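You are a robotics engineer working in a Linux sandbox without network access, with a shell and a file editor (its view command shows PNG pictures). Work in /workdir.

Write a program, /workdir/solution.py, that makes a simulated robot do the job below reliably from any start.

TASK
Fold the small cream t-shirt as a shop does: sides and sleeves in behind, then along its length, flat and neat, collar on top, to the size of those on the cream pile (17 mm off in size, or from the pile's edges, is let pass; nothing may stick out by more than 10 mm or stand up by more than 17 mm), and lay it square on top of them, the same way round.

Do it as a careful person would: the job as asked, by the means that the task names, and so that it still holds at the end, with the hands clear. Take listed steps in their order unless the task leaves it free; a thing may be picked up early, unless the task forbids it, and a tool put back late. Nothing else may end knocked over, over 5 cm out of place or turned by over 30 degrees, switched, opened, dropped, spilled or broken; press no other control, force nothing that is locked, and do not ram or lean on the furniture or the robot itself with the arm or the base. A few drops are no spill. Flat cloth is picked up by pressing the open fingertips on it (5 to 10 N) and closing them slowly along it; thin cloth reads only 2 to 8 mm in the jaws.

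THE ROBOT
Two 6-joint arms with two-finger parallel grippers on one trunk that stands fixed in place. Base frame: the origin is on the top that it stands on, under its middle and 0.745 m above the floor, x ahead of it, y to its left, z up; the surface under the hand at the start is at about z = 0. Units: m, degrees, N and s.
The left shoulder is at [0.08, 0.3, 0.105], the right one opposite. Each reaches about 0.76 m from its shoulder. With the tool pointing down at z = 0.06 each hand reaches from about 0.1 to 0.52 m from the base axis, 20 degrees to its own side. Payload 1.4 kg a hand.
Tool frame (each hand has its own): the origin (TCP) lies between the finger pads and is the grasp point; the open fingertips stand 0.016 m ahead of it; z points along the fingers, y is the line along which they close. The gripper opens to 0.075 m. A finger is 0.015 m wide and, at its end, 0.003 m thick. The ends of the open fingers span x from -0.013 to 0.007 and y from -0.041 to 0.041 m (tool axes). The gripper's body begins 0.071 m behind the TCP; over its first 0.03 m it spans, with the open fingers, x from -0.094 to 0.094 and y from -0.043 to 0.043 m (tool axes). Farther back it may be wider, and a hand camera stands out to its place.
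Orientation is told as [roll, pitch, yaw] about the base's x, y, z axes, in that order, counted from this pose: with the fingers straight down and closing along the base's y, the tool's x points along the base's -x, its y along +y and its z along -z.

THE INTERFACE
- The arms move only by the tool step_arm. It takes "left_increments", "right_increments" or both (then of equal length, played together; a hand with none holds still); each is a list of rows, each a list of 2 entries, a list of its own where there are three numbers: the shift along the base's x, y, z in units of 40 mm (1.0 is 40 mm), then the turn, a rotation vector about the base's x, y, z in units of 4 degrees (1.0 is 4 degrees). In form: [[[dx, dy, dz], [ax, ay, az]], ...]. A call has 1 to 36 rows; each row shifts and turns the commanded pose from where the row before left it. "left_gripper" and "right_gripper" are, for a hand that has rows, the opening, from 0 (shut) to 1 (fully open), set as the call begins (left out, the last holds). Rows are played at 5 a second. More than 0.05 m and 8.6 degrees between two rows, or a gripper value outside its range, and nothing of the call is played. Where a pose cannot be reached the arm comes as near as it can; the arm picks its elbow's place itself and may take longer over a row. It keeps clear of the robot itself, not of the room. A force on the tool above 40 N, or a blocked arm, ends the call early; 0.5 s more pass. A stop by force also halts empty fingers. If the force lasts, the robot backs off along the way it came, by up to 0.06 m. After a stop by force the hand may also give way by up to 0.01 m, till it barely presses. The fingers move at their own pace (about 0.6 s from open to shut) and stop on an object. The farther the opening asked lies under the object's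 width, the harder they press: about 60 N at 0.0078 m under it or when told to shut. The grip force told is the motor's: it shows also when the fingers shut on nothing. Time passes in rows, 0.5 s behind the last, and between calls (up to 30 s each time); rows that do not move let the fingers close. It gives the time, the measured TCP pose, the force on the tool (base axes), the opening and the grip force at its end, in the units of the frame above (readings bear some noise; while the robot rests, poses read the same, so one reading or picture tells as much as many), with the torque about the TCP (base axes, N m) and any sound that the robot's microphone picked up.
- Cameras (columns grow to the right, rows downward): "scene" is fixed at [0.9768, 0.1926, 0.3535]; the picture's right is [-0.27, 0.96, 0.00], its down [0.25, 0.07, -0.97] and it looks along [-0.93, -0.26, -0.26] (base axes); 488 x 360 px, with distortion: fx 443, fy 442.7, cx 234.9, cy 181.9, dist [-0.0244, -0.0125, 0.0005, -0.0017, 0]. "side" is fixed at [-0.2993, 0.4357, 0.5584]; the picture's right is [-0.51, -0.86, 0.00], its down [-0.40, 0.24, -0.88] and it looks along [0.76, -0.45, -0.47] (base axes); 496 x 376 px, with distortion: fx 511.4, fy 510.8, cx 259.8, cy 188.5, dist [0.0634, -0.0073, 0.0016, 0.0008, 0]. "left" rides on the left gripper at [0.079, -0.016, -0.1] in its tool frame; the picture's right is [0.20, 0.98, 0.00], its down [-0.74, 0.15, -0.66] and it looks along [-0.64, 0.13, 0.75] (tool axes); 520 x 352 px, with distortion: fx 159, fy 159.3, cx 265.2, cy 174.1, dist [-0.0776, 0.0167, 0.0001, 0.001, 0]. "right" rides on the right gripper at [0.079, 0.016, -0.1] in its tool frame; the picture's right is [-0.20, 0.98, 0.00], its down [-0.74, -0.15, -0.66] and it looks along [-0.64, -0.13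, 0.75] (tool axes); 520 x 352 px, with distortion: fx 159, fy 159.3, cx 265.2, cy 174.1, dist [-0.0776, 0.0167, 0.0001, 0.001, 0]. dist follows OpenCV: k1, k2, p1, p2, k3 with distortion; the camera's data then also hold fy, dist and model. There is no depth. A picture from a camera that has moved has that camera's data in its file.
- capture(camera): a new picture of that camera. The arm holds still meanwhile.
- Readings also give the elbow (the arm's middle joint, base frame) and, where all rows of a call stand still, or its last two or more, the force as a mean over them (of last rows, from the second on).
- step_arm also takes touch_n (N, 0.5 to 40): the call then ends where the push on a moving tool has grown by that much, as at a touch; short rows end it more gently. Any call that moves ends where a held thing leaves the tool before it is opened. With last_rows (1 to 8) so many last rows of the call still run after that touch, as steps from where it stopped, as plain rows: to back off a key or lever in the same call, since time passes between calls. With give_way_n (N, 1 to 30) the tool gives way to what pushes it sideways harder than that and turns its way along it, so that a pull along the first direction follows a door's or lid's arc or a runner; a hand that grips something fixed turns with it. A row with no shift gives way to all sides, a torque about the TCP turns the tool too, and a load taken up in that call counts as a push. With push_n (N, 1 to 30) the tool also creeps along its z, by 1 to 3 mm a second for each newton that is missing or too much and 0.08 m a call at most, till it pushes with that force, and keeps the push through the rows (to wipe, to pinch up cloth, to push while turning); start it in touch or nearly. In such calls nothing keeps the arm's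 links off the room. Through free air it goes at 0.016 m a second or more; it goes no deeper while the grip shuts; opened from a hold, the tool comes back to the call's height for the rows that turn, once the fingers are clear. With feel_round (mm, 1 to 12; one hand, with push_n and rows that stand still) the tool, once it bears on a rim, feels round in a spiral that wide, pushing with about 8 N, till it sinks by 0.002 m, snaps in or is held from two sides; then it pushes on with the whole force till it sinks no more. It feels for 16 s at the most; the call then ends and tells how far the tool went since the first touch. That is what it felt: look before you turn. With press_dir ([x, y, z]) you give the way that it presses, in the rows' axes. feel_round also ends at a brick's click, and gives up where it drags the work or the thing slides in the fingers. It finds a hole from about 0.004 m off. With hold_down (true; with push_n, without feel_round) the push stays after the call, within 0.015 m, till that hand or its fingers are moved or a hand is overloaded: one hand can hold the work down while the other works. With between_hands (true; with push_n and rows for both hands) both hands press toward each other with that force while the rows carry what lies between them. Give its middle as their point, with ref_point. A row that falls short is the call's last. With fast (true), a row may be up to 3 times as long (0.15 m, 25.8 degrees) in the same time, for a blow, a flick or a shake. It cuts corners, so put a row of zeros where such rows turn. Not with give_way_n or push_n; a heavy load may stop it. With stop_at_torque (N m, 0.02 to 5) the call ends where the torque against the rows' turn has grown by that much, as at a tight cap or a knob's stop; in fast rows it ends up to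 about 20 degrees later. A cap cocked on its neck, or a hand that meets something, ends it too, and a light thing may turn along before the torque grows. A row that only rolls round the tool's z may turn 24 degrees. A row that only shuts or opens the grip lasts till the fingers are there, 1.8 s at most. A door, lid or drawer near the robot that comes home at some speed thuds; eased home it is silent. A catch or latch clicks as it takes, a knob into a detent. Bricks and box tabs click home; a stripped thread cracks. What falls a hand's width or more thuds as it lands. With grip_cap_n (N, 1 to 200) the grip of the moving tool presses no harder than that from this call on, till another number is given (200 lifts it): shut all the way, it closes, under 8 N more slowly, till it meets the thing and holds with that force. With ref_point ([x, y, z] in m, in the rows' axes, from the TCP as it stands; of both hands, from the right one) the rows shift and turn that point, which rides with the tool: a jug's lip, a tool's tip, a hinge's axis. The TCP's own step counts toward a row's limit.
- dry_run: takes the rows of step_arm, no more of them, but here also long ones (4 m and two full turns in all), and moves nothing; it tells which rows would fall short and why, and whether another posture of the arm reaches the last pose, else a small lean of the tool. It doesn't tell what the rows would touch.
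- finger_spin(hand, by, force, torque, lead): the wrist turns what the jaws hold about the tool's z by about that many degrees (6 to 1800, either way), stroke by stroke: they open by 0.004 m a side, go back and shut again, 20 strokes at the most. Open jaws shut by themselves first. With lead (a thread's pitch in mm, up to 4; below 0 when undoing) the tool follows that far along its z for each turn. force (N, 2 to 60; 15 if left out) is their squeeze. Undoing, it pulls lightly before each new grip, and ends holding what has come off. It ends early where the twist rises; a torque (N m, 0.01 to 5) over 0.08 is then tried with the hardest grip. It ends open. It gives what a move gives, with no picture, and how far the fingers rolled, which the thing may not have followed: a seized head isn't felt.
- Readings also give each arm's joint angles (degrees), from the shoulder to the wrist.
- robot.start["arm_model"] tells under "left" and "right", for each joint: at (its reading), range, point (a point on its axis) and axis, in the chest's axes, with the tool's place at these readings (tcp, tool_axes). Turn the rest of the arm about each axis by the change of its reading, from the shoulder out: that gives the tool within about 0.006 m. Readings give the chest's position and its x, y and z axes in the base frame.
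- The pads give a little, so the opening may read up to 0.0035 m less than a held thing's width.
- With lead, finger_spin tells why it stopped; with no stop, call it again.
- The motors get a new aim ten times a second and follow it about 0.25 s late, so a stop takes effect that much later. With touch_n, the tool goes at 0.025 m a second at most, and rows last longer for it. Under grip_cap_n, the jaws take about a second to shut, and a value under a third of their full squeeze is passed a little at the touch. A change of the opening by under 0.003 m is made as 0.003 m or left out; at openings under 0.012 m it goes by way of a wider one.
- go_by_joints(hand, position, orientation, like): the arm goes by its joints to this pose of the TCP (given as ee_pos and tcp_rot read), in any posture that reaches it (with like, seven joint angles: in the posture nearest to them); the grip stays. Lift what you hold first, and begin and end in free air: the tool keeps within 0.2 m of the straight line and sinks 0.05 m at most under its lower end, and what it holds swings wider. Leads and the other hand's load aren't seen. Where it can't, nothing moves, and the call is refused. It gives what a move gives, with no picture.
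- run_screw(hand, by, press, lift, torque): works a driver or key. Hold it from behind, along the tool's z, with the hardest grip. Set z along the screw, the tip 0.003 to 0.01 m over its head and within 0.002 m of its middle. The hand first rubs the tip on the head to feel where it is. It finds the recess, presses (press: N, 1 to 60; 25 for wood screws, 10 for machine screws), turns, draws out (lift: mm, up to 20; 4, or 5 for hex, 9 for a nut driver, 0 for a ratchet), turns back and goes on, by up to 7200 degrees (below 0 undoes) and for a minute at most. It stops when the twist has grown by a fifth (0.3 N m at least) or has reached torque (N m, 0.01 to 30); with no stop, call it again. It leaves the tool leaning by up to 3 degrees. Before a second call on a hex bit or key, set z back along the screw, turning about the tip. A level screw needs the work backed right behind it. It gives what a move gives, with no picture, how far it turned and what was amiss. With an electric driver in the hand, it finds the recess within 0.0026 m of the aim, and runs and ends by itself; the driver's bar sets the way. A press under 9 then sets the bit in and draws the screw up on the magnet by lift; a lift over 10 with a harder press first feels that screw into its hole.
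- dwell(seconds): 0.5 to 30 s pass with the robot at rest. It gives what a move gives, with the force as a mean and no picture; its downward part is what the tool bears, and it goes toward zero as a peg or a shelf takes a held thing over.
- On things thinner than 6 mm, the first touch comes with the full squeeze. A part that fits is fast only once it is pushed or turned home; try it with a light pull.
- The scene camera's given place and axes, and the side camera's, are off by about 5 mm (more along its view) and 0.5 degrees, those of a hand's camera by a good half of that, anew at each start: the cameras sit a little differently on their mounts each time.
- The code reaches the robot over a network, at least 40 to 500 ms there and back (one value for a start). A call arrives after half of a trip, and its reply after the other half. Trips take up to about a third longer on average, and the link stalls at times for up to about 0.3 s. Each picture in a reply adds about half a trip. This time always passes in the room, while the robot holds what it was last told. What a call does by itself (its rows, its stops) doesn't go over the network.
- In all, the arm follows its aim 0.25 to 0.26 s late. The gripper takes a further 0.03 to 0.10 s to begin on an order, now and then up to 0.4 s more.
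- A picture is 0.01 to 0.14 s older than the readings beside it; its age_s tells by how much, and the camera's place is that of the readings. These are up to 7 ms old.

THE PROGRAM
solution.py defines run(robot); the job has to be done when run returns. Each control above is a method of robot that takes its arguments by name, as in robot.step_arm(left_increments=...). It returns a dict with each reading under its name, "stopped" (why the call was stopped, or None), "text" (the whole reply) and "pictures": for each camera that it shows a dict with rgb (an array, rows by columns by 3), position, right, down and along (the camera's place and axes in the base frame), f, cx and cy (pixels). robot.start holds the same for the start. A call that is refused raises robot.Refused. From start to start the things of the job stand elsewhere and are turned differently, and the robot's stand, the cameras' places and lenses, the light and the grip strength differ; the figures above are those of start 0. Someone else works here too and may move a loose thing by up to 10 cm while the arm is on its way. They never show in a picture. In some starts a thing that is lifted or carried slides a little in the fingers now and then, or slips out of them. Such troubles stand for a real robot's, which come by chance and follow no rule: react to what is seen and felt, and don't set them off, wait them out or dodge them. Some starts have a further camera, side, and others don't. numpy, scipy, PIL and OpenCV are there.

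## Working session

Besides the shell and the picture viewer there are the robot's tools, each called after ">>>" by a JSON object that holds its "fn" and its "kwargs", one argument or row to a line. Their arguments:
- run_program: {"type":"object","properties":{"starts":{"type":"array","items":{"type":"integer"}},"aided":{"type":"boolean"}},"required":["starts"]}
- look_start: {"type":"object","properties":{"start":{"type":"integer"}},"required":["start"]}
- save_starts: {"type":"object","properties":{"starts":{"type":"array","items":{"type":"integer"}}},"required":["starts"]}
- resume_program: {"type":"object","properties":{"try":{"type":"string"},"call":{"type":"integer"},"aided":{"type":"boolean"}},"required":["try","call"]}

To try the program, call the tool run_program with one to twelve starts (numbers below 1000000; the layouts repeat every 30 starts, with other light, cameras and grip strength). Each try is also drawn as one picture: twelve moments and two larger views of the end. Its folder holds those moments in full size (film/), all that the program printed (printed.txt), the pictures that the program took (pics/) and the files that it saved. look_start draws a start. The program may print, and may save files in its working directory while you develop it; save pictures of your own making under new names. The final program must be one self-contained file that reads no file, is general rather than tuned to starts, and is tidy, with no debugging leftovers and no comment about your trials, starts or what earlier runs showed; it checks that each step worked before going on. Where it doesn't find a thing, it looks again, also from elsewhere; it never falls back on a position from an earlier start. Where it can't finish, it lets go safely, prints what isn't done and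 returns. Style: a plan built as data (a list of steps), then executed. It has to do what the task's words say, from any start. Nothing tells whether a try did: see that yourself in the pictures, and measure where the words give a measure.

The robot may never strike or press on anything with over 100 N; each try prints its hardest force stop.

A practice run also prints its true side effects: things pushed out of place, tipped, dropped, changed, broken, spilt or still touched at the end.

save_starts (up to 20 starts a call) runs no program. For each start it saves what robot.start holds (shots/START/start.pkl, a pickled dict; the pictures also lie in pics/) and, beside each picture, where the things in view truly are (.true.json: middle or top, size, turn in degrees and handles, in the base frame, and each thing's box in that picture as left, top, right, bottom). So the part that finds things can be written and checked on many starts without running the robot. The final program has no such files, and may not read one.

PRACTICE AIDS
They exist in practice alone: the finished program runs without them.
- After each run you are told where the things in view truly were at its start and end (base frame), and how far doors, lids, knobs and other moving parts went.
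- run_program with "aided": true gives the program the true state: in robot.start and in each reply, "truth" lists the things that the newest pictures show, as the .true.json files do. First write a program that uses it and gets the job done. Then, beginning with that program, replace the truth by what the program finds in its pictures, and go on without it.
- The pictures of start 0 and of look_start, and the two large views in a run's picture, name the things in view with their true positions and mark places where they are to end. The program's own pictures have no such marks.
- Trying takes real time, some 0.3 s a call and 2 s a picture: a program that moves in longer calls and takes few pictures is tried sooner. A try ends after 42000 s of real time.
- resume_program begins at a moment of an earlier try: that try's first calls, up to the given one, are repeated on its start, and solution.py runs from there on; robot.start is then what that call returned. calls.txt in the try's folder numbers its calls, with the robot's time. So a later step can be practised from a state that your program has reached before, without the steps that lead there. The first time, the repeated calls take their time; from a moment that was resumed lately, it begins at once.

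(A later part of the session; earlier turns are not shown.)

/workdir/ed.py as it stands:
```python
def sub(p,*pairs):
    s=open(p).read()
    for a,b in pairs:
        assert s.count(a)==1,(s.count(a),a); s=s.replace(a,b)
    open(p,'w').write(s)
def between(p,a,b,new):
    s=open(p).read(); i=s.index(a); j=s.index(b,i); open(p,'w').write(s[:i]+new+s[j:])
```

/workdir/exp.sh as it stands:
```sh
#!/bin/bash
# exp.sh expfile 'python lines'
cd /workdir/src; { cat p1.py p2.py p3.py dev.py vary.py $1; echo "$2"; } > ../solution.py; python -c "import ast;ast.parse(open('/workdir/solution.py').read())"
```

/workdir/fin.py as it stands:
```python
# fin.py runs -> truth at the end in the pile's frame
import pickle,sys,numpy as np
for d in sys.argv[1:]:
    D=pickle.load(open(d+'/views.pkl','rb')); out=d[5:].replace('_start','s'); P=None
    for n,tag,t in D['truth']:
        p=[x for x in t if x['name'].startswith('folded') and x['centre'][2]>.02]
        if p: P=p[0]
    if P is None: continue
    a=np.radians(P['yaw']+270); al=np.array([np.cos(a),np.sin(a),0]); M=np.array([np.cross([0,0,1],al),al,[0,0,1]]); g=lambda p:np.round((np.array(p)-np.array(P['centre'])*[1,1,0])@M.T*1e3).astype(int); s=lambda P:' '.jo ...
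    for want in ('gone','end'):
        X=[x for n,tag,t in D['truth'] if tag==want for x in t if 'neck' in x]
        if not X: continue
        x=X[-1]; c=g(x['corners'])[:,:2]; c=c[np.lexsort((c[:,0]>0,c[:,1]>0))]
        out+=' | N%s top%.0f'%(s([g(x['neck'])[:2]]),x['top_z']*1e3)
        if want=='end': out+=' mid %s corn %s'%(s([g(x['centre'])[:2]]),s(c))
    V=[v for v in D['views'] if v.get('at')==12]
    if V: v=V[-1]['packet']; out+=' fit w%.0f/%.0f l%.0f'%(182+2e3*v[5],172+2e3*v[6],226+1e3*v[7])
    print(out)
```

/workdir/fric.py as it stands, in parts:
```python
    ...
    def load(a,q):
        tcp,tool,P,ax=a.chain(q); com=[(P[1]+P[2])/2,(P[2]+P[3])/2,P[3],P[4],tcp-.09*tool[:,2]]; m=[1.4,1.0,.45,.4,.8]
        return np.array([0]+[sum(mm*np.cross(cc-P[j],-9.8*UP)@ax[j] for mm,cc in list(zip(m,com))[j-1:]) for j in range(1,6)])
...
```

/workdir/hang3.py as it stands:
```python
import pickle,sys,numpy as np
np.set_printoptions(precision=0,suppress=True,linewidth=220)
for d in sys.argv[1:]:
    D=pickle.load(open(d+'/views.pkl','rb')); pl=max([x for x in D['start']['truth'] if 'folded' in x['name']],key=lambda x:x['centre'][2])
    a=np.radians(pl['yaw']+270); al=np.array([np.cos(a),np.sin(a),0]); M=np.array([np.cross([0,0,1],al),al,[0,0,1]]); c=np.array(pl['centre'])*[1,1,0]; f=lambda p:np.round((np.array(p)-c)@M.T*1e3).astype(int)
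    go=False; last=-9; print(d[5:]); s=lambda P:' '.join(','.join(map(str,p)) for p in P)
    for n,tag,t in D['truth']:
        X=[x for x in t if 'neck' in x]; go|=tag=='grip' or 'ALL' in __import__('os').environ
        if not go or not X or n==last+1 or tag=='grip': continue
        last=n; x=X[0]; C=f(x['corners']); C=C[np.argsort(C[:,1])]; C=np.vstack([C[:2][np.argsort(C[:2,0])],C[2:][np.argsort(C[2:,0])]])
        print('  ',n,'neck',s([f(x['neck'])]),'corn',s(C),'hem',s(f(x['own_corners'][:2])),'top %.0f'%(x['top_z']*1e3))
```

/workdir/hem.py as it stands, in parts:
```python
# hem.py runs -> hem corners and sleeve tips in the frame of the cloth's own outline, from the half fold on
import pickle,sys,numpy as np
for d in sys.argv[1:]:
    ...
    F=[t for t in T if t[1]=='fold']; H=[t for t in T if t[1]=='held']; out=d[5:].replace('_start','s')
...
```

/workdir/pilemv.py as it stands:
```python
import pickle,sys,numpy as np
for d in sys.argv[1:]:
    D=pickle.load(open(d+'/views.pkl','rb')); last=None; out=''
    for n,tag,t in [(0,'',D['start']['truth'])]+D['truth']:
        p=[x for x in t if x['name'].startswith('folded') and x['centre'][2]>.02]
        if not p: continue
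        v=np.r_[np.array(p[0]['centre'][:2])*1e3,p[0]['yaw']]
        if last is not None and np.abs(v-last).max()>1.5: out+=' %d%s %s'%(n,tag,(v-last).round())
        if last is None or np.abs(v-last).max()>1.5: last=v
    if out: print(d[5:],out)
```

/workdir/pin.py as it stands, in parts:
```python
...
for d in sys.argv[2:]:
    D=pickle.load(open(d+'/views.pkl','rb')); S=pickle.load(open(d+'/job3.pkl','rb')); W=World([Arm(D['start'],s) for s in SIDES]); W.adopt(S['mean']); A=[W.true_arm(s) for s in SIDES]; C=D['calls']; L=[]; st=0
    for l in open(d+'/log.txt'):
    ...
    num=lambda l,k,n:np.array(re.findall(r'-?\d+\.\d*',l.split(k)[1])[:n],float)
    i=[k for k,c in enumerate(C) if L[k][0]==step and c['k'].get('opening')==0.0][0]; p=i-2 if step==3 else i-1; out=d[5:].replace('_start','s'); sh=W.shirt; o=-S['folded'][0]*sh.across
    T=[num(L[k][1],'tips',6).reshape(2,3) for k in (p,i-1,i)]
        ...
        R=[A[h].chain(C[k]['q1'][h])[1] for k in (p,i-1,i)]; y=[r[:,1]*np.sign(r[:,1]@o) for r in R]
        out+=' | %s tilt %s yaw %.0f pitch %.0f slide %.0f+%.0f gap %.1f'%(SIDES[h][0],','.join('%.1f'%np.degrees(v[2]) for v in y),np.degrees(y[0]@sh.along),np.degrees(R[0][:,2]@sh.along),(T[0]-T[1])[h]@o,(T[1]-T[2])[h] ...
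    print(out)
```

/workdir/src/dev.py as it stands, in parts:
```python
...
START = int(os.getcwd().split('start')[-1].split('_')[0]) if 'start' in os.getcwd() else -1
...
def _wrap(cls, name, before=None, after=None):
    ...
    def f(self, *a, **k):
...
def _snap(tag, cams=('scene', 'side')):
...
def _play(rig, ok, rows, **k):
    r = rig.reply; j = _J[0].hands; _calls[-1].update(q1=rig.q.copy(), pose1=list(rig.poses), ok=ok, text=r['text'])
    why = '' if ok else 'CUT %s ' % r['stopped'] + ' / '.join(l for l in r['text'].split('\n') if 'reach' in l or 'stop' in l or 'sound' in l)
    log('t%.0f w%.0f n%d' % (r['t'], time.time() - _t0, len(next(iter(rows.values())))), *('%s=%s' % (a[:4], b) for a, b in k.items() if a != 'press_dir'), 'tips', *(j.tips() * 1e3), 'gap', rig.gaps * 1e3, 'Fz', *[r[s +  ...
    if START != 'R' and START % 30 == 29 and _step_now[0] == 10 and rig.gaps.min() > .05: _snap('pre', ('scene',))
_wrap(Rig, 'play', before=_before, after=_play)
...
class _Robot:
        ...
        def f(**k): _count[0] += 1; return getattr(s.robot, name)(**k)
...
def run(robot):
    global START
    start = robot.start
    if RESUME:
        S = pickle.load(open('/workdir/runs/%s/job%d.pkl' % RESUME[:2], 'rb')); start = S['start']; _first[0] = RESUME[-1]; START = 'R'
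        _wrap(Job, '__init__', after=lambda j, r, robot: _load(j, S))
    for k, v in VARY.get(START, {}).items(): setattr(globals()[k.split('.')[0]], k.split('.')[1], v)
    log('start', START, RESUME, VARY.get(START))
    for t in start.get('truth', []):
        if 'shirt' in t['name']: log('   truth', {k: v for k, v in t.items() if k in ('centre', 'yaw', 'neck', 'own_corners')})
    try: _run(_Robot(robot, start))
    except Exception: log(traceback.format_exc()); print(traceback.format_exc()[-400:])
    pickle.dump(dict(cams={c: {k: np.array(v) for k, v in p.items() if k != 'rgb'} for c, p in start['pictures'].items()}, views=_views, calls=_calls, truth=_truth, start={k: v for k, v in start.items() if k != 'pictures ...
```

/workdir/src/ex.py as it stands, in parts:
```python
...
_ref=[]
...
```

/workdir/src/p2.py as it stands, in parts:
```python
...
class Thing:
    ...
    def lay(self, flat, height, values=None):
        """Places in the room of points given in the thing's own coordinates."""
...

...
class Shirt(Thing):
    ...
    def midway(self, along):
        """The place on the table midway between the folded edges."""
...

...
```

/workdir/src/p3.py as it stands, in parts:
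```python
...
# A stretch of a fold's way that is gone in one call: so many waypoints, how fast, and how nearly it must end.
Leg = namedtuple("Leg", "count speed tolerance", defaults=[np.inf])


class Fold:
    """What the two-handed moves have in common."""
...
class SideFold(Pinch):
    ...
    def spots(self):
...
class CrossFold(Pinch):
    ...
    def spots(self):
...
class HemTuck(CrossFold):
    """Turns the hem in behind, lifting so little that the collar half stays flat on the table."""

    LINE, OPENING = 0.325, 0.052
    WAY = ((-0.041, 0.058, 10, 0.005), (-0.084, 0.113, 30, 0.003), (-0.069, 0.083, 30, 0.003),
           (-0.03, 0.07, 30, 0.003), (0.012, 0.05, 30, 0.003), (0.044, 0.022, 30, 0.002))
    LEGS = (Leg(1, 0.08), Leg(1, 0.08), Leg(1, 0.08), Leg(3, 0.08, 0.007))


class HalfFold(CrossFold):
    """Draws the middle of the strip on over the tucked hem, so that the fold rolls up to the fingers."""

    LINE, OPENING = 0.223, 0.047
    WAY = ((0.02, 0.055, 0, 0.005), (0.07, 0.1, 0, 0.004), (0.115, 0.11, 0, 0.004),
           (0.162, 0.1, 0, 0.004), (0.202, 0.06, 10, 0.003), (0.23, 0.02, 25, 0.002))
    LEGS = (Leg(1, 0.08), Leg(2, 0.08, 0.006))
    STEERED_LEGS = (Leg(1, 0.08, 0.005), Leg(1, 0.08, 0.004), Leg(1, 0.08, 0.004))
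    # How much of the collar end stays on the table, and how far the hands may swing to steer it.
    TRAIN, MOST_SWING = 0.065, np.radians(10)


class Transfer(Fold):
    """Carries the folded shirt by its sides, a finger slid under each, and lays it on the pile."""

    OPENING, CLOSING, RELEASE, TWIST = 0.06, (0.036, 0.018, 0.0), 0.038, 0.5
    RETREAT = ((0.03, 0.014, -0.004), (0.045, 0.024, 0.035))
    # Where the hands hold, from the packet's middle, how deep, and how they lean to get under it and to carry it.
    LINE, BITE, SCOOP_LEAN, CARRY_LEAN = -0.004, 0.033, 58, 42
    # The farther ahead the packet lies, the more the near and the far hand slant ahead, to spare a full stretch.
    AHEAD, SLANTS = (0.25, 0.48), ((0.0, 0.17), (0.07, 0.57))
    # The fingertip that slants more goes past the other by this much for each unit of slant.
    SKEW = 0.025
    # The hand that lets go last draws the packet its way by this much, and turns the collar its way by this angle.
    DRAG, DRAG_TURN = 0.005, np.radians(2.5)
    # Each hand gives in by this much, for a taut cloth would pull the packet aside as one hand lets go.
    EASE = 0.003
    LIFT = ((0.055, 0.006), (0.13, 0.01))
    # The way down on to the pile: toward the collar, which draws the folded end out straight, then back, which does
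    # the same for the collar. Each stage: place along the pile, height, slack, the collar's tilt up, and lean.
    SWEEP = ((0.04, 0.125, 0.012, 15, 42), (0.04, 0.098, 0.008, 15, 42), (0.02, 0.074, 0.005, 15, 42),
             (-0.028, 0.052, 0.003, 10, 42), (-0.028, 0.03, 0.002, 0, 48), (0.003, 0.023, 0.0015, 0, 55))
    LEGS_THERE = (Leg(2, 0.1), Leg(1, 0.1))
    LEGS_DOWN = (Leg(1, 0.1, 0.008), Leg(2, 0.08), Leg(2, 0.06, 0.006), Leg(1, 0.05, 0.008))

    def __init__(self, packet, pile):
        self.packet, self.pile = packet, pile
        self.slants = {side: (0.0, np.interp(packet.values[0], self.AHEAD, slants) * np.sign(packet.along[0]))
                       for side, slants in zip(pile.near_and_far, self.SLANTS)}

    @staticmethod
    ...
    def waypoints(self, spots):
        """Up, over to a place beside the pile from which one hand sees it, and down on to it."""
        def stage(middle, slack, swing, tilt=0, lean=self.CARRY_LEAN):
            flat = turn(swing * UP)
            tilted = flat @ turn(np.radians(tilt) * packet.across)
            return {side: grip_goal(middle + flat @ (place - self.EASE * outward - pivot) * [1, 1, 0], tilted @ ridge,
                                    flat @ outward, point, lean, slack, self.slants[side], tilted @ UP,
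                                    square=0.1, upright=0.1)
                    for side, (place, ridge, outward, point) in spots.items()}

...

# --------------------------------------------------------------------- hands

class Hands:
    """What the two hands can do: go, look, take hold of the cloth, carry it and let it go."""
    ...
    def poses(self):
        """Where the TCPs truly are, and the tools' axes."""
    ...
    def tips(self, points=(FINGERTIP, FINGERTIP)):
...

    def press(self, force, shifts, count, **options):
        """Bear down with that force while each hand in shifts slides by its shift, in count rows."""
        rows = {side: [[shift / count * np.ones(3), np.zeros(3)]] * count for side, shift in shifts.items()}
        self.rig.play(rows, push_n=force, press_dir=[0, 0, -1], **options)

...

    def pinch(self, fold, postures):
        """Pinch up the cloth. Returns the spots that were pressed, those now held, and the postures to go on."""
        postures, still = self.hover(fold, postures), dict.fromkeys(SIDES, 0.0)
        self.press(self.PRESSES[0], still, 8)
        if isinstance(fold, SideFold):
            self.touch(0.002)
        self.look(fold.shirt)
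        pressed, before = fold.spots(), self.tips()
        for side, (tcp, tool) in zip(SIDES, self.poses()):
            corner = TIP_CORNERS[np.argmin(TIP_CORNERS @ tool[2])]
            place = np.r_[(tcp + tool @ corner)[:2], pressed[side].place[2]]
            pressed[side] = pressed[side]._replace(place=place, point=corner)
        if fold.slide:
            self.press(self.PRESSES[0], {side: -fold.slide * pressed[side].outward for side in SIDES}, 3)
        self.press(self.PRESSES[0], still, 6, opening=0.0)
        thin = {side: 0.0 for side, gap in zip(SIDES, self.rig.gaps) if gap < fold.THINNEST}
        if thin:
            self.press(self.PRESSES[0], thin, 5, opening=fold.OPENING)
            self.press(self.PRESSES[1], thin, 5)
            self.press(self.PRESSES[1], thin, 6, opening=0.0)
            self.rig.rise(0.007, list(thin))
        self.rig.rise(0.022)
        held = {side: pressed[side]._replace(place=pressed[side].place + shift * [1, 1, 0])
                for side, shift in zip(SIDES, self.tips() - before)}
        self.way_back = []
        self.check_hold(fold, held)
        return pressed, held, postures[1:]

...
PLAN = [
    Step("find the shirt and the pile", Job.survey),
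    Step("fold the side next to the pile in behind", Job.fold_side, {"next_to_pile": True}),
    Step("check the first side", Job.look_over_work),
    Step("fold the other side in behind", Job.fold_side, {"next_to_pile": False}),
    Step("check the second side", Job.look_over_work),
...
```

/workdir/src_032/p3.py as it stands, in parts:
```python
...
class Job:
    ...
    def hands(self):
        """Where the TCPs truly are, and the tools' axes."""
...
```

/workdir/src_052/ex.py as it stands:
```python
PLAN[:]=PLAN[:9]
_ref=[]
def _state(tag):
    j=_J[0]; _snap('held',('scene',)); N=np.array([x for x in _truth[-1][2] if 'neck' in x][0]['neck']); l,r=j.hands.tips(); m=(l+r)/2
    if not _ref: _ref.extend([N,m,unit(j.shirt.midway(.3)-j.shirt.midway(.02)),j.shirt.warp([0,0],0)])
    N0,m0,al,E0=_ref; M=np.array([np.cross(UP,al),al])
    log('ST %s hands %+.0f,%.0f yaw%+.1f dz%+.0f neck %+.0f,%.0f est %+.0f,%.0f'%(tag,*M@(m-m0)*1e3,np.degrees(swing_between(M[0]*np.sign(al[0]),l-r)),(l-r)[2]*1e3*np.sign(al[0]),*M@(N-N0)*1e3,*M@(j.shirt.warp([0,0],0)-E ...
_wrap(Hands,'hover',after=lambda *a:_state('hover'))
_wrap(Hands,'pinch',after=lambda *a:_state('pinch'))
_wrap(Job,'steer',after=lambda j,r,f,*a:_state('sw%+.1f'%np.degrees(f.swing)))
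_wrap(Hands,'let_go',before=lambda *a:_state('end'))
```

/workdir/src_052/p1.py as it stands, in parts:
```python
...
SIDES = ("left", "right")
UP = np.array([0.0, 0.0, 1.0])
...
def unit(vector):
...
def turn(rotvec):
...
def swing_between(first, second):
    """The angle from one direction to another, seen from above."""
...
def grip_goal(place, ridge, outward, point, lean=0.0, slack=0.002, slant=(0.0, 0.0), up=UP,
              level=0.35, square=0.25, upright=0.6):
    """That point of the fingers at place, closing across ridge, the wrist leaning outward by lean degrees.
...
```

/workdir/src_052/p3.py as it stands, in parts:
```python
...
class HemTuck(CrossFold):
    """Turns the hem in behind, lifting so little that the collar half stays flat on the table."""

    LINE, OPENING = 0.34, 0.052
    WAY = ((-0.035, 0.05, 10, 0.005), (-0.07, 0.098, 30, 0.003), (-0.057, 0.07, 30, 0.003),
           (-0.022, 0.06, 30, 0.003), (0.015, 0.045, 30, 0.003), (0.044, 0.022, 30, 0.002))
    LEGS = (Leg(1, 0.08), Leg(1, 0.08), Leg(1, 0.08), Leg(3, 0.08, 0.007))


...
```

```bash
cd /workdir && export OMP_NUM_THREADS=1 OPENBLAS_NUM_THREADS=1; sed -i "s/o=-S\['folded'\]\[0\]\*sh.across/o=(2-step)*S['folded'][0]*sh.across if step<5 else sh.along/; s/ yaw %.0f pitch %.0f slide/ slide/; s/,np.degrees(y\[0\]@sh.along),np.degrees(R\[0\]\[:,2\]@sh.along)//" pin.py; for s in 1 5 7; do python pin.py $s runs/054_start{105,120,62,106,83,65,81}; done; python crop.py v/t.jpg 4 330 054s65:fold:2 054s65:fold:3 054s105:fold:2:scene 054s105:fold:3:scene 053s34:fold:2:scene 053s75:fold:2:scene; python -c "
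import cv2,numpy as np
im=cv2.imread('v/t.jpg'); cv2.imwrite('v/t.jpg',np.vstack([np.vstack([im[r:r+20],im[r+70:r+280]]) for r in range(0,len(im),330)]))"
```

```text
054s105 | r tilt -0.7,-0.7,-2.0 slide 0+5 gap 3.6 | l tilt 1.2,1.2,1.6 slide 0+1 gap 3.2
054s120 | l tilt -0.0,-0.0,-0.4 slide 0+3 gap 3.2 | r tilt -2.8,-2.8,-4.5 slide 0+4 gap 2.7
054s62 | r tilt -0.7,-0.7,-1.8 slide 0+5 gap 3.4 | l tilt 0.4,0.4,0.8 slide 0+-2 gap 3.4
054s106 | r tilt 0.5,0.5,0.9 slide 0+-2 gap 3.4 | l tilt -0.5,-0.5,-1.4 slide 0+3 gap 3.1
054s83 | r tilt 0.3,0.3,1.0 slide 0+-2 gap 3.5 | l tilt -0.7,-0.7,-1.2 slide 0+2 gap 2.7
054s65 | r tilt 1.0,1.0,1.5 slide 0+-2 gap 3.2 | l tilt -0.4,-0.4,-0.9 slide 0+1 gap 2.7
054s81 | r tilt -0.1,-0.1,0.4 slide 0+-0 gap 3.2 | l tilt -0.8,-0.8,-1.0 slide 0+1 gap 2.9
054s105 | r tilt 1.0,1.0,2.5 slide 0+-6 gap 6.2 | l tilt 2.1,2.1,3.0 slide 0+-4 gap 5.0
054s120 | r tilt 0.6,0.6,1.5 slide 0+-4 gap 5.6 | l tilt 1.1,1.1,2.2 slide 0+-5 gap 6.0
054s62 | r tilt 0.6,0.6,1.9 slide 0+-4 gap 6.5 | l tilt 1.4,1.4,2.4 slide 0+-4 gap 5.3
054s106 | l tilt -0.0,-0.0,-0.6 slide 0+3 gap 7.3 | r tilt -0.4,-0.4,-1.3 slide 0+2 gap 6.5
054s83 | l tilt 0.2,0.2,-0.6 slide 0+3 gap 7.0 | r tilt -0.5,-0.5,-1.3 slide 0+4 gap 6.6
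054s65 | r tilt 0.1,0.1,-0.7 slide 0+6 gap 7.5 | l tilt 0.5,0.5,-0.3 slide 0+5 gap 8.3
054s81 | l tilt 0.4,0.4,-0.3 slide 0+3 gap 6.1 | r tilt 0.2,0.2,-0.7 slide 0+3 gap 4.3
054s105 | r tilt 2.2,2.2,4.0 slide 0+-8 gap 2.2 | l tilt 2.8,2.8,3.8 slide 0+-3 gap 3.6
054s120 | r tilt 0.4,0.4,1.6 slide 0+-5 gap 7.8 | l tilt 1.7,1.7,2.2 slide 0+-4 gap 4.0
054s62 | l tilt 2.1,2.1,3.1 slide 0+-4 gap 7.2 | r tilt 2.4,2.4,3.3 slide 0+-1 gap 8.0
054s106 | l tilt 0.9,0.9,0.4 slide 0+2 gap 1.8 | r tilt -0.1,-0.1,-1.0 slide 0+4 gap 1.8
054s83 | l tilt 0.1,0.1,0.5 slide 0+-2 gap 5.1 | r tilt -0.2,-0.2,-1.4 slide 0+4 gap 3.5
054s65 | l tilt 0.3,0.3,0.4 slide 0+0 gap 5.0 | r tilt 0.1,0.1,-0.4 slide 0+4 gap 5.0
054s81 | l tilt 0.1,0.1,-0.9 slide 0+2 gap 3.2 | r tilt 0.7,0.7,1.3 slide 0+-1 gap 2.9
```

View /workdir/v/t.jpg

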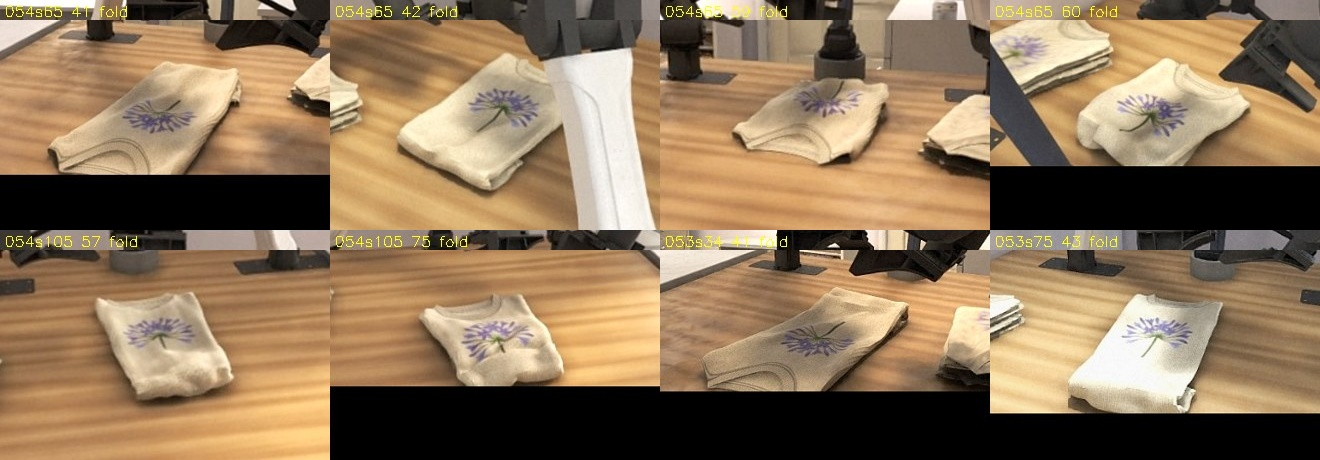

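```bash
cd /workdir && export OMP_NUM_THREADS=1 OPENBLAS_NUM_THREADS=1; cat > hem2.py <<'EOF'
# hem2.py runs -> along the strip, from the neck's place before the tuck: neck, hem corners, fold after the tuck and after the half fold
import pickle,sys,numpy as np
for d in sys.argv[1:]:
    D=pickle.load(open(d+'/views.pkl','rb')); T=[(n,x) for n,tag,t in D['truth'] for x in t if 'neck' in x and tag=='fold']; F=[t[1] for t,p in zip(T,[(-9,)]+T) if t[0]!=p[0]+1]
    if len(F)<4: continue
    N=np.array(F[1]['neck']); al=np.mean(F[1]['own_corners'][:2],0)-N; al/=np.linalg.norm(al); f=lambda p:(np.array(p)-N)@al*1e3; out=d[5:].replace('_start','s')+' x%.0f'%(N[0]*1e3)
    for x in F[1:4]: out+=' | N%.0f H%.0f,%.0f F%.0f'%(f(x['neck']),*f(x['own_corners'][:2]),np.sort(f(x['corners']))[2:].mean())
    print(out,'top%.0f y%.0f'%(x['top_z']*1e3,x['centre'][1]*1e3))
EOF
python hem2.py runs/053_*
```

```text
053s32 x112 | N0 H418,418 F426 | N67 H336,342 F405 | N336 H411,407 F547 top35 y12
053s34 x646 | N0 H423,418 F424 | N69 H306,322 F394 | N325 H359,377 F537 top40 y20
053s35 x649 | N0 H422,420 F424 | N60 H329,321 F397 | N313 H370,381 F518 top39 y9
053s51 x640 | N0 H412,417 F420 | N55 H339,317 F391 | N308 H384,382 F516 top41 y-26
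053s53 x645 | N0 H418,416 F419 | N59 H325,317 F386 | N314 H401,371 F527 top34 y11
053s63 x640 | N0 H424,416 F420 | N61 H303,316 F391 | N311 H355,373 F523 top38 y8
053s75 x101 | N0 H418,423 F422 | N69 H327,325 F401 | N332 H374,368 F536 top39 y3
053s76 x650 | N0 H421,417 F423 | N57 H328,342 F387 | N311 H397,409 F523 top43 y21
053s87 x640 | N0 H420,416 F419 | N60 H320,319 F387 | N316 H365,371 F525 top38 y9
053s89 x130 | N0 H415,416 F418 | N65 H328,322 F390 | N323 H408,430 F535 top44 y35
053s90 x154 | N0 H413,424 F423 | N60 H317,314 F387 | N327 H433,407 F542 top41 y23
053s96 x649 | N0 H413,414 F420 | N66 H337,327 F394 | N319 H398,378 F532 top36 y1
```

```bash
cd /workdir && cat > /tmp/e.py <<'EOF'
from ed import *
sub('src/p3.py',
('''    LINE, OPENING = 0.325, 0.052
    WAY = ((-0.041, 0.058, 10, 0.005), (-0.084, 0.113, 30, 0.003), (-0.069, 0.083, 30, 0.003),
           (-0.03, 0.07, 30, 0.003), (0.012, 0.05, 30, 0.003), (0.044, 0.022, 30, 0.002))
''','''    LINE, OPENING = 0.34, 0.052
    WAY = ((-0.035, 0.05, 10, 0.005), (-0.07, 0.098, 30, 0.003), (-0.057, 0.07, 30, 0.003),
           (-0.022, 0.06, 30, 0.003), (0.015, 0.045, 30, 0.003), (0.044, 0.022, 30, 0.002))
'''),
('LINE, OPENING = 0.223, 0.047','LINE, OPENING = 0.221, 0.047'),
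('''    def press(self, force, shifts, count, **options):
        """Bear down with that force while each hand in shifts slides by its shift, in count rows."""
        rows = {side: [[shift / count * np.ones(3), np.zeros(3)]] * count for side, shift in shifts.items()}
''','''    def press(self, force, shifts, count, turns=(0.0, 0.0), **options):
        """Bear down with that force while each hand in shifts slides by its shift and turns, in count rows."""
        rows = {side: [[shift / count * np.ones(3), rotvec / count * np.ones(3)]] * count
                for (side, shift), rotvec in zip(shifts.items(), turns)}
'''),
('''            self.press(self.PRESSES[0], {side: -fold.slide * pressed[side].outward for side in SIDES}, 3)
''','''            self.slide(fold.slide, pressed["left"].outward)
'''),
('''    def pinch(self, fold, postures):''','''    def slide(self, distance, outward):
        """Slide the pressing fingers inward. That tips the hands, so the outer fingers are then set down again."""
        self.press(self.PRESSES[0], dict.fromkeys(SIDES, -distance * outward), 3)
        tilts = [max(0.0, tool[2, 1] * (tool[:, 1] @ outward) + np.radians(1)) for _, tool in self.poses()]
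        self.press(self.PRESSES[0], dict.fromkeys(SIDES, 0.0), 3, np.outer(tilts, np.cross(UP, outward)))

    def pinch(self, fold, postures):'''),
)
open('src/ex.py','w').write('''PLAN[:]=PLAN[:9]
_ref=[]
def _state(tag):
    j=_J[0]; _snap('held'); x=[x for t in _truth[-2:] for x in t[2] if 'neck' in x][-1]; N=np.array(x['neck']); m=j.hands.tips().mean(0)
    if not _ref: _ref.extend([N,m,unit(j.shirt.midway(.3)-j.shirt.midway(.02))])
    N0,m0,al=_ref; f=lambda p:((np.array(p)-N0)@al-.22)*1e3; F=np.sort(f(x['corners']))[2:].mean(); H=f(x['own_corners'][:2])
    print('%s %.0f,%.0f N%.0f H%.0f,%.0f F%.0f'%(tag,(m-m0)@al*1e3,m[2]*1e3,f(N),*H,F),'sum%.0f top%.0f'%(2*F-f(N)-H.mean(),x['top_z']*1e3) if tag=='free' else '',end='| ')
_wrap(Hands,'hover',after=lambda *a:_state('hover'))
_wrap(Job,'steer',after=lambda j,r,f,*a:_state('sw%+.0f'%np.degrees(f.swing)))
_wrap(Hands,'let_go',before=lambda *a:_state('end'),after=lambda *a:_state('free'))
''')
EOF
PYTHONPATH=/workdir python /tmp/e.py; grep '^== 7' runs/053_start{90,76,51,89}/log.txt | cut -c6-17,66-; grep '^== 3' runs/054_start119/log.txt | head -1; ls runs/053_start{90,76,51,89}/*side* | cut -d/ -f2 | uniq -c
./exp.sh ex.py 'RESUME=("053_start%d"%START,7,7)
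HalfFold.WAY=((0.015, 0.055, 0, 0.005), (0.055, 0.088, 0, 0.004), (0.1, 0.09, 0, 0.004),(0.15, 0.065, 10, 0.004), (0.195, 0.042, 20, 0.003), (0.235, 0.02, 25, 0.002))'
```

```text
053_start90/ngth call 87
053_start76/ngth call 86
053_start51/ngth call 87
053_start89/ngth call 91
== 3 fold the other side in behind call 35
     15 053_start51
     14 053_start76
     15 053_start89
     17 053_start90
```

>>> {"fn": "resume_program", "kwargs": {
  "try": "053_start90",
  "call": 87,
  "aided": true
}}

```text
start 90: the program ran to its end; ended at 217 s after 48 calls; force stops 0; side effects: none; picture: runs/055_start90/film.png
truly, at the start (base frame, m): small cream t-shirt middle [0.342, 0.164, 0.002], its own corners (two of the hem, then the upper outer ends) [[0.579, 0.005, 0.002], [0.567, 0.338, 0.002], [0.22, 0.412, 0.003], [0.236, -0.092, 0.003]], the middle of its top edge [0.139, 0.157, 0.002], 100% lying open; folded cream t-shirt middle [0.495, -0.275, 0.031], turned 85.0 degrees; folded cream t-shirt middle [0.497, -0.262, 0.01], turned 82.0 degrees; paper offcut middle [0.42, 0.58, 0.015], its own corners [[0.477, 0.545, 0.015], [0.482, 0.605, 0.015], [0.363, 0.615, 0.015], [0.358, 0.555, 0.015]], 100% lying open; blank watercolour sheet middle [0.405, 0.73, 0.015], its own corners [[0.495, 0.675, 0.015], [0.489, 0.794, 0.015], [0.315, 0.785, 0.015], [0.321, 0.666, 0.015]], 100% lying open
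truly, at the end (base frame, m): small cream t-shirt middle [0.592, 0.029, 0.014], its own corners (two of the hem, then the upper outer ends) [[0.521, 0.019, 0.005], [0.561, 0.061, 0.018], [0.547, -0.028, 0.015], [0.532, 0.084, 0.009]], the middle of its top edge [0.474, 0.033, 0.002], 26% lying open; folded cream t-shirt middle [0.495, -0.275, 0.031], turned 85.0 degrees; folded cream t-shirt middle [0.497, -0.262, 0.01], turned 82.0 degrees
hover 0,16 N-220 H37,33 F107 | sw-0 101,91 N-70 H41,39 F138 | sw-4 151,68 N-38 H52,62 F157 | sw-2 196,41 N0 H63,93 F201 | end 237,25 N44 H90,133 F243 | free 231,83 N42 H88,130 F250 sum350 top38| The shirt lies folded on the pile.
```

```bash
cd /workdir && cat > strip.sh <<'EOF'
#!/bin/bash
# strip.sh cols specs... : crops cut down to their middle rows
c=$1; shift; python crop.py v/t.jpg $c 420 "$@"; python -c "
import cv2,numpy as np
im=cv2.imread('v/t.jpg'); cv2.imwrite('v/t.jpg',np.vstack([np.vstack([im[r:r+20],im[r+90:r+340]]) for r in range(0,len(im),420)]))"
EOF
chmod +x strip.sh; H=.17 ./strip.sh 3 055s90:held:{0,1,2,3,4,5}:scene
```

```text
(no output)
```

View /workdir/v/t.jpg

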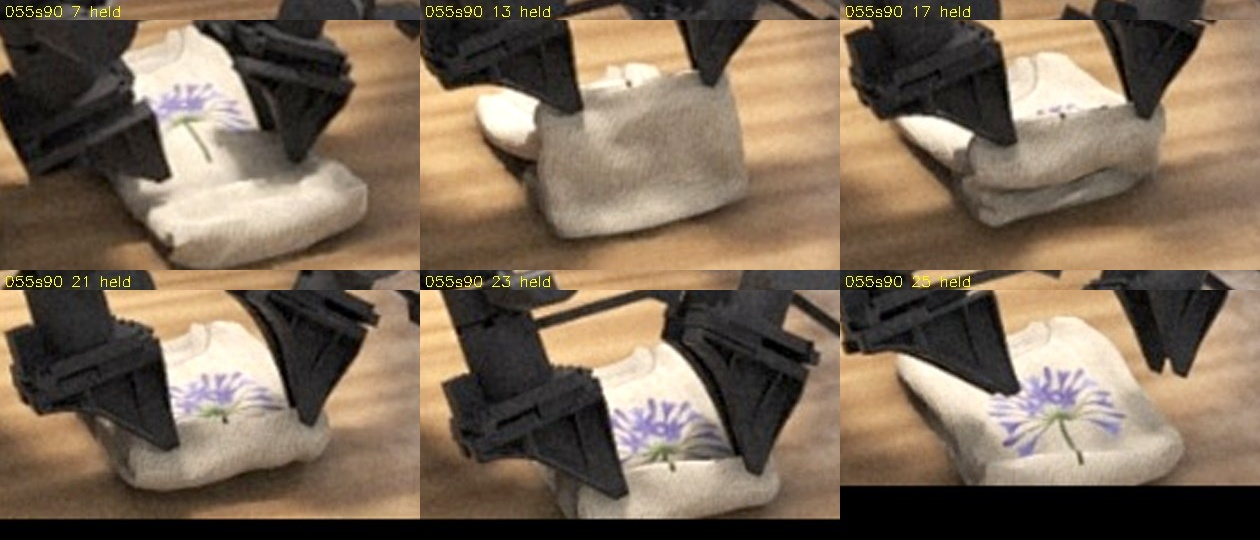

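```bash
cd /workdir && ./exp.sh ex.py 'RESUME=("053_start%d"%START,7,7)
HalfFold.WAY=((0.015, 0.07, 0, 0.005), (0.055, 0.13, 0, 0.004), (0.1, 0.145, 0, 0.004),(0.14, 0.115, 0, 0.004), (0.175, 0.085, 5, 0.004), (0.208, 0.052, 15, 0.003), (0.238, 0.02, 25, 0.002))
HalfFold.LEGS=(Leg(1,.08),Leg(2,.08,.006),Leg(1,.08,.006))'
```

```text
(no output)
```

>>> {"fn": "resume_program", "kwargs": {
  "try": "053_start90",
  "call": 87,
  "aided": true
}}

```text
start 90: the program ran to its end; ended at 221 s after 50 calls; force stops 0; side effects: none; picture: runs/056_start90/film.png
truly, at the start (base frame, m): small cream t-shirt middle [0.342, 0.164, 0.002], its own corners (two of the hem, then the upper outer ends) [[0.579, 0.005, 0.002], [0.567, 0.338, 0.002], [0.22, 0.412, 0.003], [0.236, -0.092, 0.003]], the middle of its top edge [0.139, 0.157, 0.002], 100% lying open; folded cream t-shirt middle [0.495, -0.275, 0.031], turned 85.0 degrees; folded cream t-shirt middle [0.497, -0.262, 0.01], turned 82.0 degrees; paper offcut middle [0.42, 0.58, 0.015], its own corners [[0.477, 0.545, 0.015], [0.482, 0.605, 0.015], [0.363, 0.615, 0.015], [0.358, 0.555, 0.015]], 100% lying open; blank watercolour sheet middle [0.405, 0.73, 0.015], its own corners [[0.495, 0.675, 0.015], [0.489, 0.794, 0.015], [0.315, 0.785, 0.015], [0.321, 0.666, 0.015]], 100% lying open
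truly, at the end (base frame, m): small cream t-shirt middle [0.599, 0.025, 0.013], its own corners (two of the hem, then the upper outer ends) [[0.526, 0.014, 0.009], [0.538, 0.054, 0.012], [0.54, -0.025, 0.014], [0.533, 0.076, 0.016]], the middle of its top edge [0.48, 0.026, 0.002], 27% lying open; folded cream t-shirt middle [0.495, -0.275, 0.031], turned 85.0 degrees; folded cream t-shirt middle [0.497, -0.262, 0.01], turned 82.0 degrees
hover 0,16 N-220 H37,33 F107 | sw+1 140,113 N-7 H51,60 F159 | sw+2 175,81 N1 H56,65 F191 | sw+2 210,54 N25 H77,87 F223 | end 241,21 N49 H94,108 F255 | free 232,77 N47 H92,107 F261 sum375 top36| The shirt lies folded on the pile.
```

>>> {"fn": "resume_program", "kwargs": {
  "try": "053_start76",
  "call": 86,
  "aided": true
}}

```text
start 76: the program ran to its end; ended at 183 s after 45 calls; force stops 0; side effects: none; picture: runs/057_start76/film.png
truly, at the start (base frame, m): small cream t-shirt middle [0.427, -0.122, 0.002], its own corners (two of the hem, then the upper outer ends) [[0.19, 0.037, 0.002], [0.202, -0.296, 0.002], [0.551, -0.37, 0.003], [0.533, 0.134, 0.003]], the middle of its top edge [0.63, -0.115, 0.002], 100% lying open; folded cream t-shirt middle [0.279, 0.221, 0.031], turned -94.0 degrees; folded cream t-shirt middle [0.277, 0.209, 0.01], turned -97.0 degrees; paper offcut middle [0.28, -0.58, 0.015], its own corners [[0.223, -0.545, 0.015], [0.218, -0.605, 0.015], [0.337, -0.615, 0.015], [0.342, -0.555, 0.015]], 100% lying open; desk fan middle [0.702, -0.595, 0.215], turned -20.0 degrees
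truly, at the end (base frame, m): small cream t-shirt middle [0.225, 0.021, 0.015], its own corners (two of the hem, then the upper outer ends) [[0.28, 0.007, 0.006], [0.264, -0.04, 0.007], [0.303, 0.057, 0.018], [0.282, -0.031, 0.001]], the middle of its top edge [0.343, -0.002, 0.002], 29% lying open; folded cream t-shirt middle [0.279, 0.221, 0.031], turned -94.0 degrees; folded cream t-shirt middle [0.277, 0.209, 0.01], turned -97.0 degrees
hover 0,19 N-220 H50,63 F110 | sw+1 138,119 N-18 H69,74 F151 | sw+0 172,91 N-9 H72,75 F185 | sw+1 204,55 N8 H82,82 F214 | end 234,27 N37 H101,107 F242 | free 249,102 N35 H99,105 F250 sum362 top36| The shirt lies folded on the pile.
```

```bash
cd /workdir && cat > /tmp/e.py <<'EOF'
from ed import *
between('src/p3.py','    WAY = ((0.02, 0.055, 0, 0.005)','    STEERED_LEGS = (Leg(1, 0.08, 0.005)','''    WAY = ((0.015, 0.075, 0, 0.005), (0.055, 0.14, 0, 0.004), (0.1, 0.156, 0, 0.004), (0.14, 0.12, 0, 0.004),
           (0.175, 0.086, 5, 0.004), (0.208, 0.052, 15, 0.003), (0.238, 0.02, 25, 0.002))
    LEGS = (Leg(1, 0.08), Leg(2, 0.08, 0.006), Leg(1, 0.08, 0.006))
''')
sub('src/p3.py',('"""Draws the middle of the strip on over the tucked hem, so that the fold rolls up to the fingers."""','"""Lifts the middle of the strip over the tucked hem till both halves hang taut, and lays them down trailing."""'))
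sub('src/dev.py',("START != 'R' and START % 30 == 29 and","START == 'R' and"))
EOF
PYTHONPATH=/workdir python /tmp/e.py; sed -n '/^class HalfFold/,/^class Tr/p' src/p3.py; ./exp.sh none.py 'RESUME=("054_start%d"%START,3,3)'
```

```text
class HalfFold(CrossFold):
    """Lifts the middle of the strip over the tucked hem till both halves hang taut, and lays them down trailing."""

    LINE, OPENING = 0.221, 0.047
    WAY = ((0.015, 0.075, 0, 0.005), (0.055, 0.14, 0, 0.004), (0.1, 0.156, 0, 0.004), (0.14, 0.12, 0, 0.004),
           (0.175, 0.086, 5, 0.004), (0.208, 0.052, 15, 0.003), (0.238, 0.02, 25, 0.002))
    LEGS = (Leg(1, 0.08), Leg(2, 0.08, 0.006), Leg(1, 0.08, 0.006))
    STEERED_LEGS = (Leg(1, 0.08, 0.005), Leg(1, 0.08, 0.004), Leg(1, 0.08, 0.004))
    # How much of the collar end stays on the table, and how far the hands may swing to steer it.
    TRAIN, MOST_SWING = 0.065, np.radians(10)


class Transfer(Fold):
```

>>> {"fn": "resume_program", "kwargs": {
  "try": "054_start119",
  "call": 35,
  "aided": true
}}

```text
start 119: the program ran to its end; ended at 409 s after 208 calls; force stops 0; side effects: none; picture: runs/058_start119/film.png
truly, at the start (base frame, m): small cream t-shirt middle [0.317, 0.123, 0.002], its own corners (two of the hem, then the upper outer ends) [[0.563, -0.021, 0.002], [0.532, 0.31, 0.002], [0.18, 0.364, 0.003], [0.226, -0.138, 0.003]], the middle of its top edge [0.115, 0.105, 0.002], 100% lying open; folded cream t-shirt middle [0.471, -0.245, 0.031], turned 66.0 degrees; folded cream t-shirt middle [0.477, -0.243, 0.01], turned 63.0 degrees; paper offcut middle [0.42, 0.58, 0.015], its own corners [[0.477, 0.545, 0.015], [0.482, 0.605, 0.015], [0.363, 0.615, 0.015], [0.358, 0.555, 0.015]], 100% lying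 open; blank watercolour sheet middle [0.405, 0.73, 0.015], its own corners [[0.495, 0.675, 0.015], [0.489, 0.794, 0.015], [0.315, 0.785, 0.015], [0.321, 0.666, 0.015]], 100% lying open
truly, at the end (base frame, m): small cream t-shirt middle [0.476, -0.249, 0.057], its own corners (two of the hem, then the upper outer ends) [[0.416, -0.263, 0.045], [0.424, -0.206, 0.043], [0.406, -0.257, 0.055], [0.432, -0.181, 0.051]], the middle of its top edge [0.394, -0.217, 0.043], 24% lying open; folded cream t-shirt middle [0.472, -0.243, 0.031], turned 67.0 degrees; folded cream t-shirt middle [0.478, -0.241, 0.01], turned 64.0 degrees
The shirt lies folded on the pile.
```

```bash
cd /workdir; export OMP_NUM_THREADS=1 OPENBLAS_NUM_THREADS=1; r=runs/058_start119; sed -i 's/p=i-2 if step==3/p=i-3 if step==3/' pin.py; python pin.py 3 $r; python hem.py $r; python pilemv.py $r; python tilt.py $r; python hang3.py $r; python fin.py $r;  H=.17 ./strip.sh 3 058s119:held:{0,2,3}:scene 058s119:held:{4,5}:scene 058s119:end:0:scene
```

```text
058s119 | r tilt 2.4,1.9,-0.3 slide 6+9 gap 2.7 | l tilt -0.5,-0.8,-1.6 slide 17+2 gap 2.7
058s119 |f -5,117 38,105 |f -28,-46 25,-59 |f -28,-46 25,-59 |f -32,-46 21,-59 |h -32,-49 23,-58 |h -30,-47 22,-60 |e -35,-50 21,-64
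058_start119  87gone [1. 2. 1.]
058s119 x0.53 neck -99 grips 48,2 -51,-6 gap 7,8 z.al 57,17 | -2,-7,2 -0,7,5 | -6,10,-5 -10,28,4
058_start119
   70 neck 282,-123,53 corn 195,-83,73 367,-166,76 274,49,61 420,-18,84 hem 264,-86,97 310,-117,83 top 145
   72 neck 60,-134,123 corn -32,-123,158 156,-145,130 -4,19,136 156,5,142 hem 35,-109,169 88,-124,146 top 226
   75 neck -14,-36,112 corn -99,-28,156 84,-42,112 -77,117,122 85,98,115 hem -34,-11,161 17,-24,132 top 217
   77 neck -12,-52,58 corn -101,-39,95 86,-51,64 -81,100,56 81,84,59 hem -38,-29,103 15,-40,80 top 157
   79 neck -11,-88,43 corn -97,-114,61 85,-88,69 -87,67,55 75,64,62 hem -36,-77,61 13,-90,45 top 117
   81 neck -11,-88,43 corn -97,-114,62 85,-87,69 -87,67,55 76,67,62 hem -36,-75,61 12,-89,46 top 118
   83 neck -7,-84,43 corn -97,-83,55 83,-76,44 -84,92,64 80,83,52 hem -34,-42,53 17,-57,45 top 110
   85 neck -7,-84,43 corn -98,-81,52 83,-76,44 -83,93,63 79,84,47 hem -36,-41,51 15,-56,43 top 108
   87 neck -6,-82,43 corn -97,-84,52 85,-76,55 -80,97,60 84,85,58 hem -36,-41,49 16,-55,44 top 106
   89 neck -5,-82,43 corn -97,-85,43 86,-77,54 -81,96,60 84,85,57 hem -38,-40,45 16,-55,44 top 101
   93 neck -6,-82,43 corn -96,-91,41 86,-79,53 -79,102,52 82,91,52 hem -39,-43,45 17,-59,43 top 84
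058s119 | N-6,-82 top101 | N-7,-82 top84 mid -4,6 corn -97,-93 85,-78 -83,101 78,93 fit w207/172 l210
```

```bash
cd /workdir && export OMP_NUM_THREADS=1; python strain.py runs/058_start119 runs/054_start{120,105,62} | cut -c1-130; python hang3.py runs/054_start{120,105,62,83} | awk '/start/{n=0;print;next}{n++; if(n==1||n==3)print}' | cut -c1-100; cat > /tmp/e.py <<'EOF'
from ed import *
between('src/p3.py','    # Each hand gives in by this much, for a taut','    LEGS_THERE = ','''    # The hands give in toward each other, so that the cloth hangs as a trough, which holds its ends out.
    LIFT = (Stage(0.0, 0.035, 0.004), Stage(0.0, 0.13, 0.01))
    # The way down on to the pile: toward the collar, which draws the folded end out straight, then back, which does
    # the same for the collar.
    SWEEP = (Stage(0.04, 0.125, 0.012, 15), Stage(0.04, 0.098, 0.008, 15), Stage(0.02, 0.074, 0.005, 15),
             Stage(-0.028, 0.052, 0.003, 10), Stage(-0.028, 0.03, 0.002, 0, 48, 0.005),
             Stage(0.003, 0.023, 0.0015, 0, 55, 0.003))
''')
between('src/p3.py','        def stage(middle, slack, swing, tilt=0','''

# --------------------------------------------------------------------- hands''','''        def waypoint(middle, swing, stage):
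            flat = turn(swing * UP)
            tilted = flat @ turn(np.radians(stage.tilt) * packet.across)
            middle = middle + stage.along * pile.along + stage.height * UP
            return {side: grip_goal(middle + flat @ (place - stage.give * outward - pivot) * [1, 1, 0], tilted @ ridge,
                                    flat @ outward, point, stage.lean, stage.slack, self.slants[side], tilted @ UP,
                                    level=self.LEVEL, square=0.1, upright=0.1)
                    for side, (place, ridge, outward, point) in spots.items()}

        packet, pile = self.packet, self.pile
        pivot, target = packet.lay([0, 0], 0.0), pile.lay([-pile.outer_side * self.DRAG, 0], pile.top)
        swing = swing_between(packet.along, pile.along) + pile.outer_side * self.DRAG_TURN
        lookout = target - [0.04, 0.095 * np.sign(pile.values[1]), 0.0]
        return [*(waypoint(pivot, 0.0, stage) for stage in self.LIFT),
                waypoint(lookout, swing, Stage(0.0, 0.13, np.array([0.02, 0.02, 0.006]))),
                *(waypoint(target, swing, stage) for stage in self.SWEEP)]
''')
sub('src/p3.py',('''Leg = namedtuple("Leg", "count speed tolerance", defaults=[np.inf])
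''','''Leg = namedtuple("Leg", "count speed tolerance", defaults=[np.inf])
# A stage in carrying the folded shirt: its place, the collar's tilt up, how the hands lean and how far they give in.
Stage = namedtuple("Stage", "along height slack tilt lean give", defaults=[0, 38, 0.009])
'''),
('''    # Where the hands hold, from the packet's middle, how deep, and how they lean to get under it and to carry it.
    LINE, BITE, SCOOP_LEAN, CARRY_LEAN = -0.004, 0.033, 58, 42
''','''    # Where the hands hold, from the packet's middle, how deep, and how they lean to get under it.
    LINE, BITE, SCOOP_LEAN, LEVEL = -0.004, 0.033, 58, 0.2
'''))
EOF
PYTHONPATH=/workdir python /tmp/e.py; grep -n "LEGS_THERE =\|^# ---.* hands" src/p3.py; sed -i "/_snap('pre'/d" src/dev.py; grep '^== 10' runs/058_start119/log.txt runs/054_start{120,83,106}/log.txt; wc -l runs/058_start119/calls.txt; ./exp.sh none.py 'RESUME=("058_start%d"%START,10,10)'
```

```text
058s119 99+33/-2 93+12/-1 94+10/-1 90+6/-0 85+11/+3 86+11/-1 86+7/-5 87+9/-1 88+8/-3 88+9/-2 88+8/+5 88+7/+5 | far 45,9>46,9 near 
054s120 97+33/-9 89+11/-7 89+11/-6 89+8/-2 85+10/+5 85+6/-1 83+7/-3 87+5/-8 84+5/-20 82+5/-5 84+4/+1 84+3/-1 | far 45,5>45,7 near 
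054s105 93+25/+2 87+10/+4 87+9/+2 84+8/-0 80+10/+4 81+18/-5 82+9/-3 80+14/-3 81+12/-5 82+14/-7 81+14/-10 | far 44,5>43,7 near -37,
054s62 89+22/-8 84+5/-5 85+4/-4 76+0/-2 76+4/+2 80+7/-3 77+3/-0 80+2/-2 81-3/-1 80-2/+6 80-2/+6 | far 45,11>45,11 near -32,-10>-32
054_start120
   75 neck 311,-23,47 corn 219,-14,72 397,-35,61 244,142,63 407,109,52 hem 282,18,98 342,45,88 top 1
   80 neck 12,-43,108 corn -69,-54,150 99,-46,112 -82,98,128 82,87,93 hem -15,-10,165 33,24,150 top 
054_start105
   87 neck 351,16,57 corn 260,39,86 446,6,79 299,186,63 443,134,35 hem 365,134,88 408,120,18 top 146
   92 neck 4,-49,106 corn -78,-48,157 100,-35,121 -83,91,100 72,77,98 hem -17,78,129 32,42,54 top 20
054_start62
   75 neck 355,-21,83 corn 282,11,115 433,-59,99 342,151,65 491,95,80 hem 358,35,109 389,4,108 top 1
   80 neck 10,-50,130 corn -65,-49,176 97,-50,140 -69,100,106 91,100,107 hem -10,1,149 34,-14,153 to
054_start83
   71 neck 329,-29,104 corn 246,-43,130 383,-37,122 205,123,72 368,150,73 hem 283,88,113 335,36,111 
   76 neck 10,-62,163 corn -40,-72,180 59,-77,186 -79,110,108 85,91,92 hem -11,60,138 28,0,157 top 2
260:    LEGS_THERE = (Leg(2, 0.1), Leg(1, 0.1))
314:# --------------------------------------------------------------------- hands
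runs/058_start119/log.txt:== 10 lay it on the pile call 145
runs/054_start120/log.txt:== 10 lay it on the pile call 138
runs/054_start83/log.txt:== 10 lay it on the pile call 123
runs/054_start106/log.txt:== 10 lay it on the pile call 139
243 runs/058_start119/calls.txt
```

>>> {"fn": "resume_program", "kwargs": {
  "try": "058_start119",
  "call": 145,
  "aided": true
}}

```text
start 119: the program ran to its end; ended at 404 s after 89 calls; force stops 0; side effects: none; picture: runs/059_start119/film.png
truly, at the start (base frame, m): small cream t-shirt middle [0.317, 0.123, 0.002], its own corners (two of the hem, then the upper outer ends) [[0.563, -0.021, 0.002], [0.532, 0.31, 0.002], [0.18, 0.364, 0.003], [0.226, -0.138, 0.003]], the middle of its top edge [0.115, 0.105, 0.002], 100% lying open; folded cream t-shirt middle [0.471, -0.245, 0.031], turned 66.0 degrees; folded cream t-shirt middle [0.477, -0.243, 0.01], turned 63.0 degrees; paper offcut middle [0.42, 0.58, 0.015], its own corners [[0.477, 0.545, 0.015], [0.482, 0.605, 0.015], [0.363, 0.615, 0.015], [0.358, 0.555, 0.015]], 100% lying open; blank watercolour sheet middle [0.405, 0.73, 0.015], its own corners [[0.495, 0.675, 0.015], [0.489, 0.794, 0.015], [0.315, 0.785, 0.015], [0.321, 0.666, 0.015]], 100% lying open
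truly, at the end (base frame, m): small cream t-shirt middle [0.479, -0.25, 0.057], its own corners (two of the hem, then the upper outer ends) [[0.42, -0.259, 0.045], [0.426, -0.2, 0.046], [0.408, -0.258, 0.053], [0.436, -0.181, 0.05]], the middle of its top edge [0.402, -0.219, 0.043], 24% lying open; folded cream t-shirt middle [0.472, -0.244, 0.031], turned 67.0 degrees; folded cream t-shirt middle [0.478, -0.242, 0.01], turned 64.0 degrees
The shirt lies folded on the pile.
```

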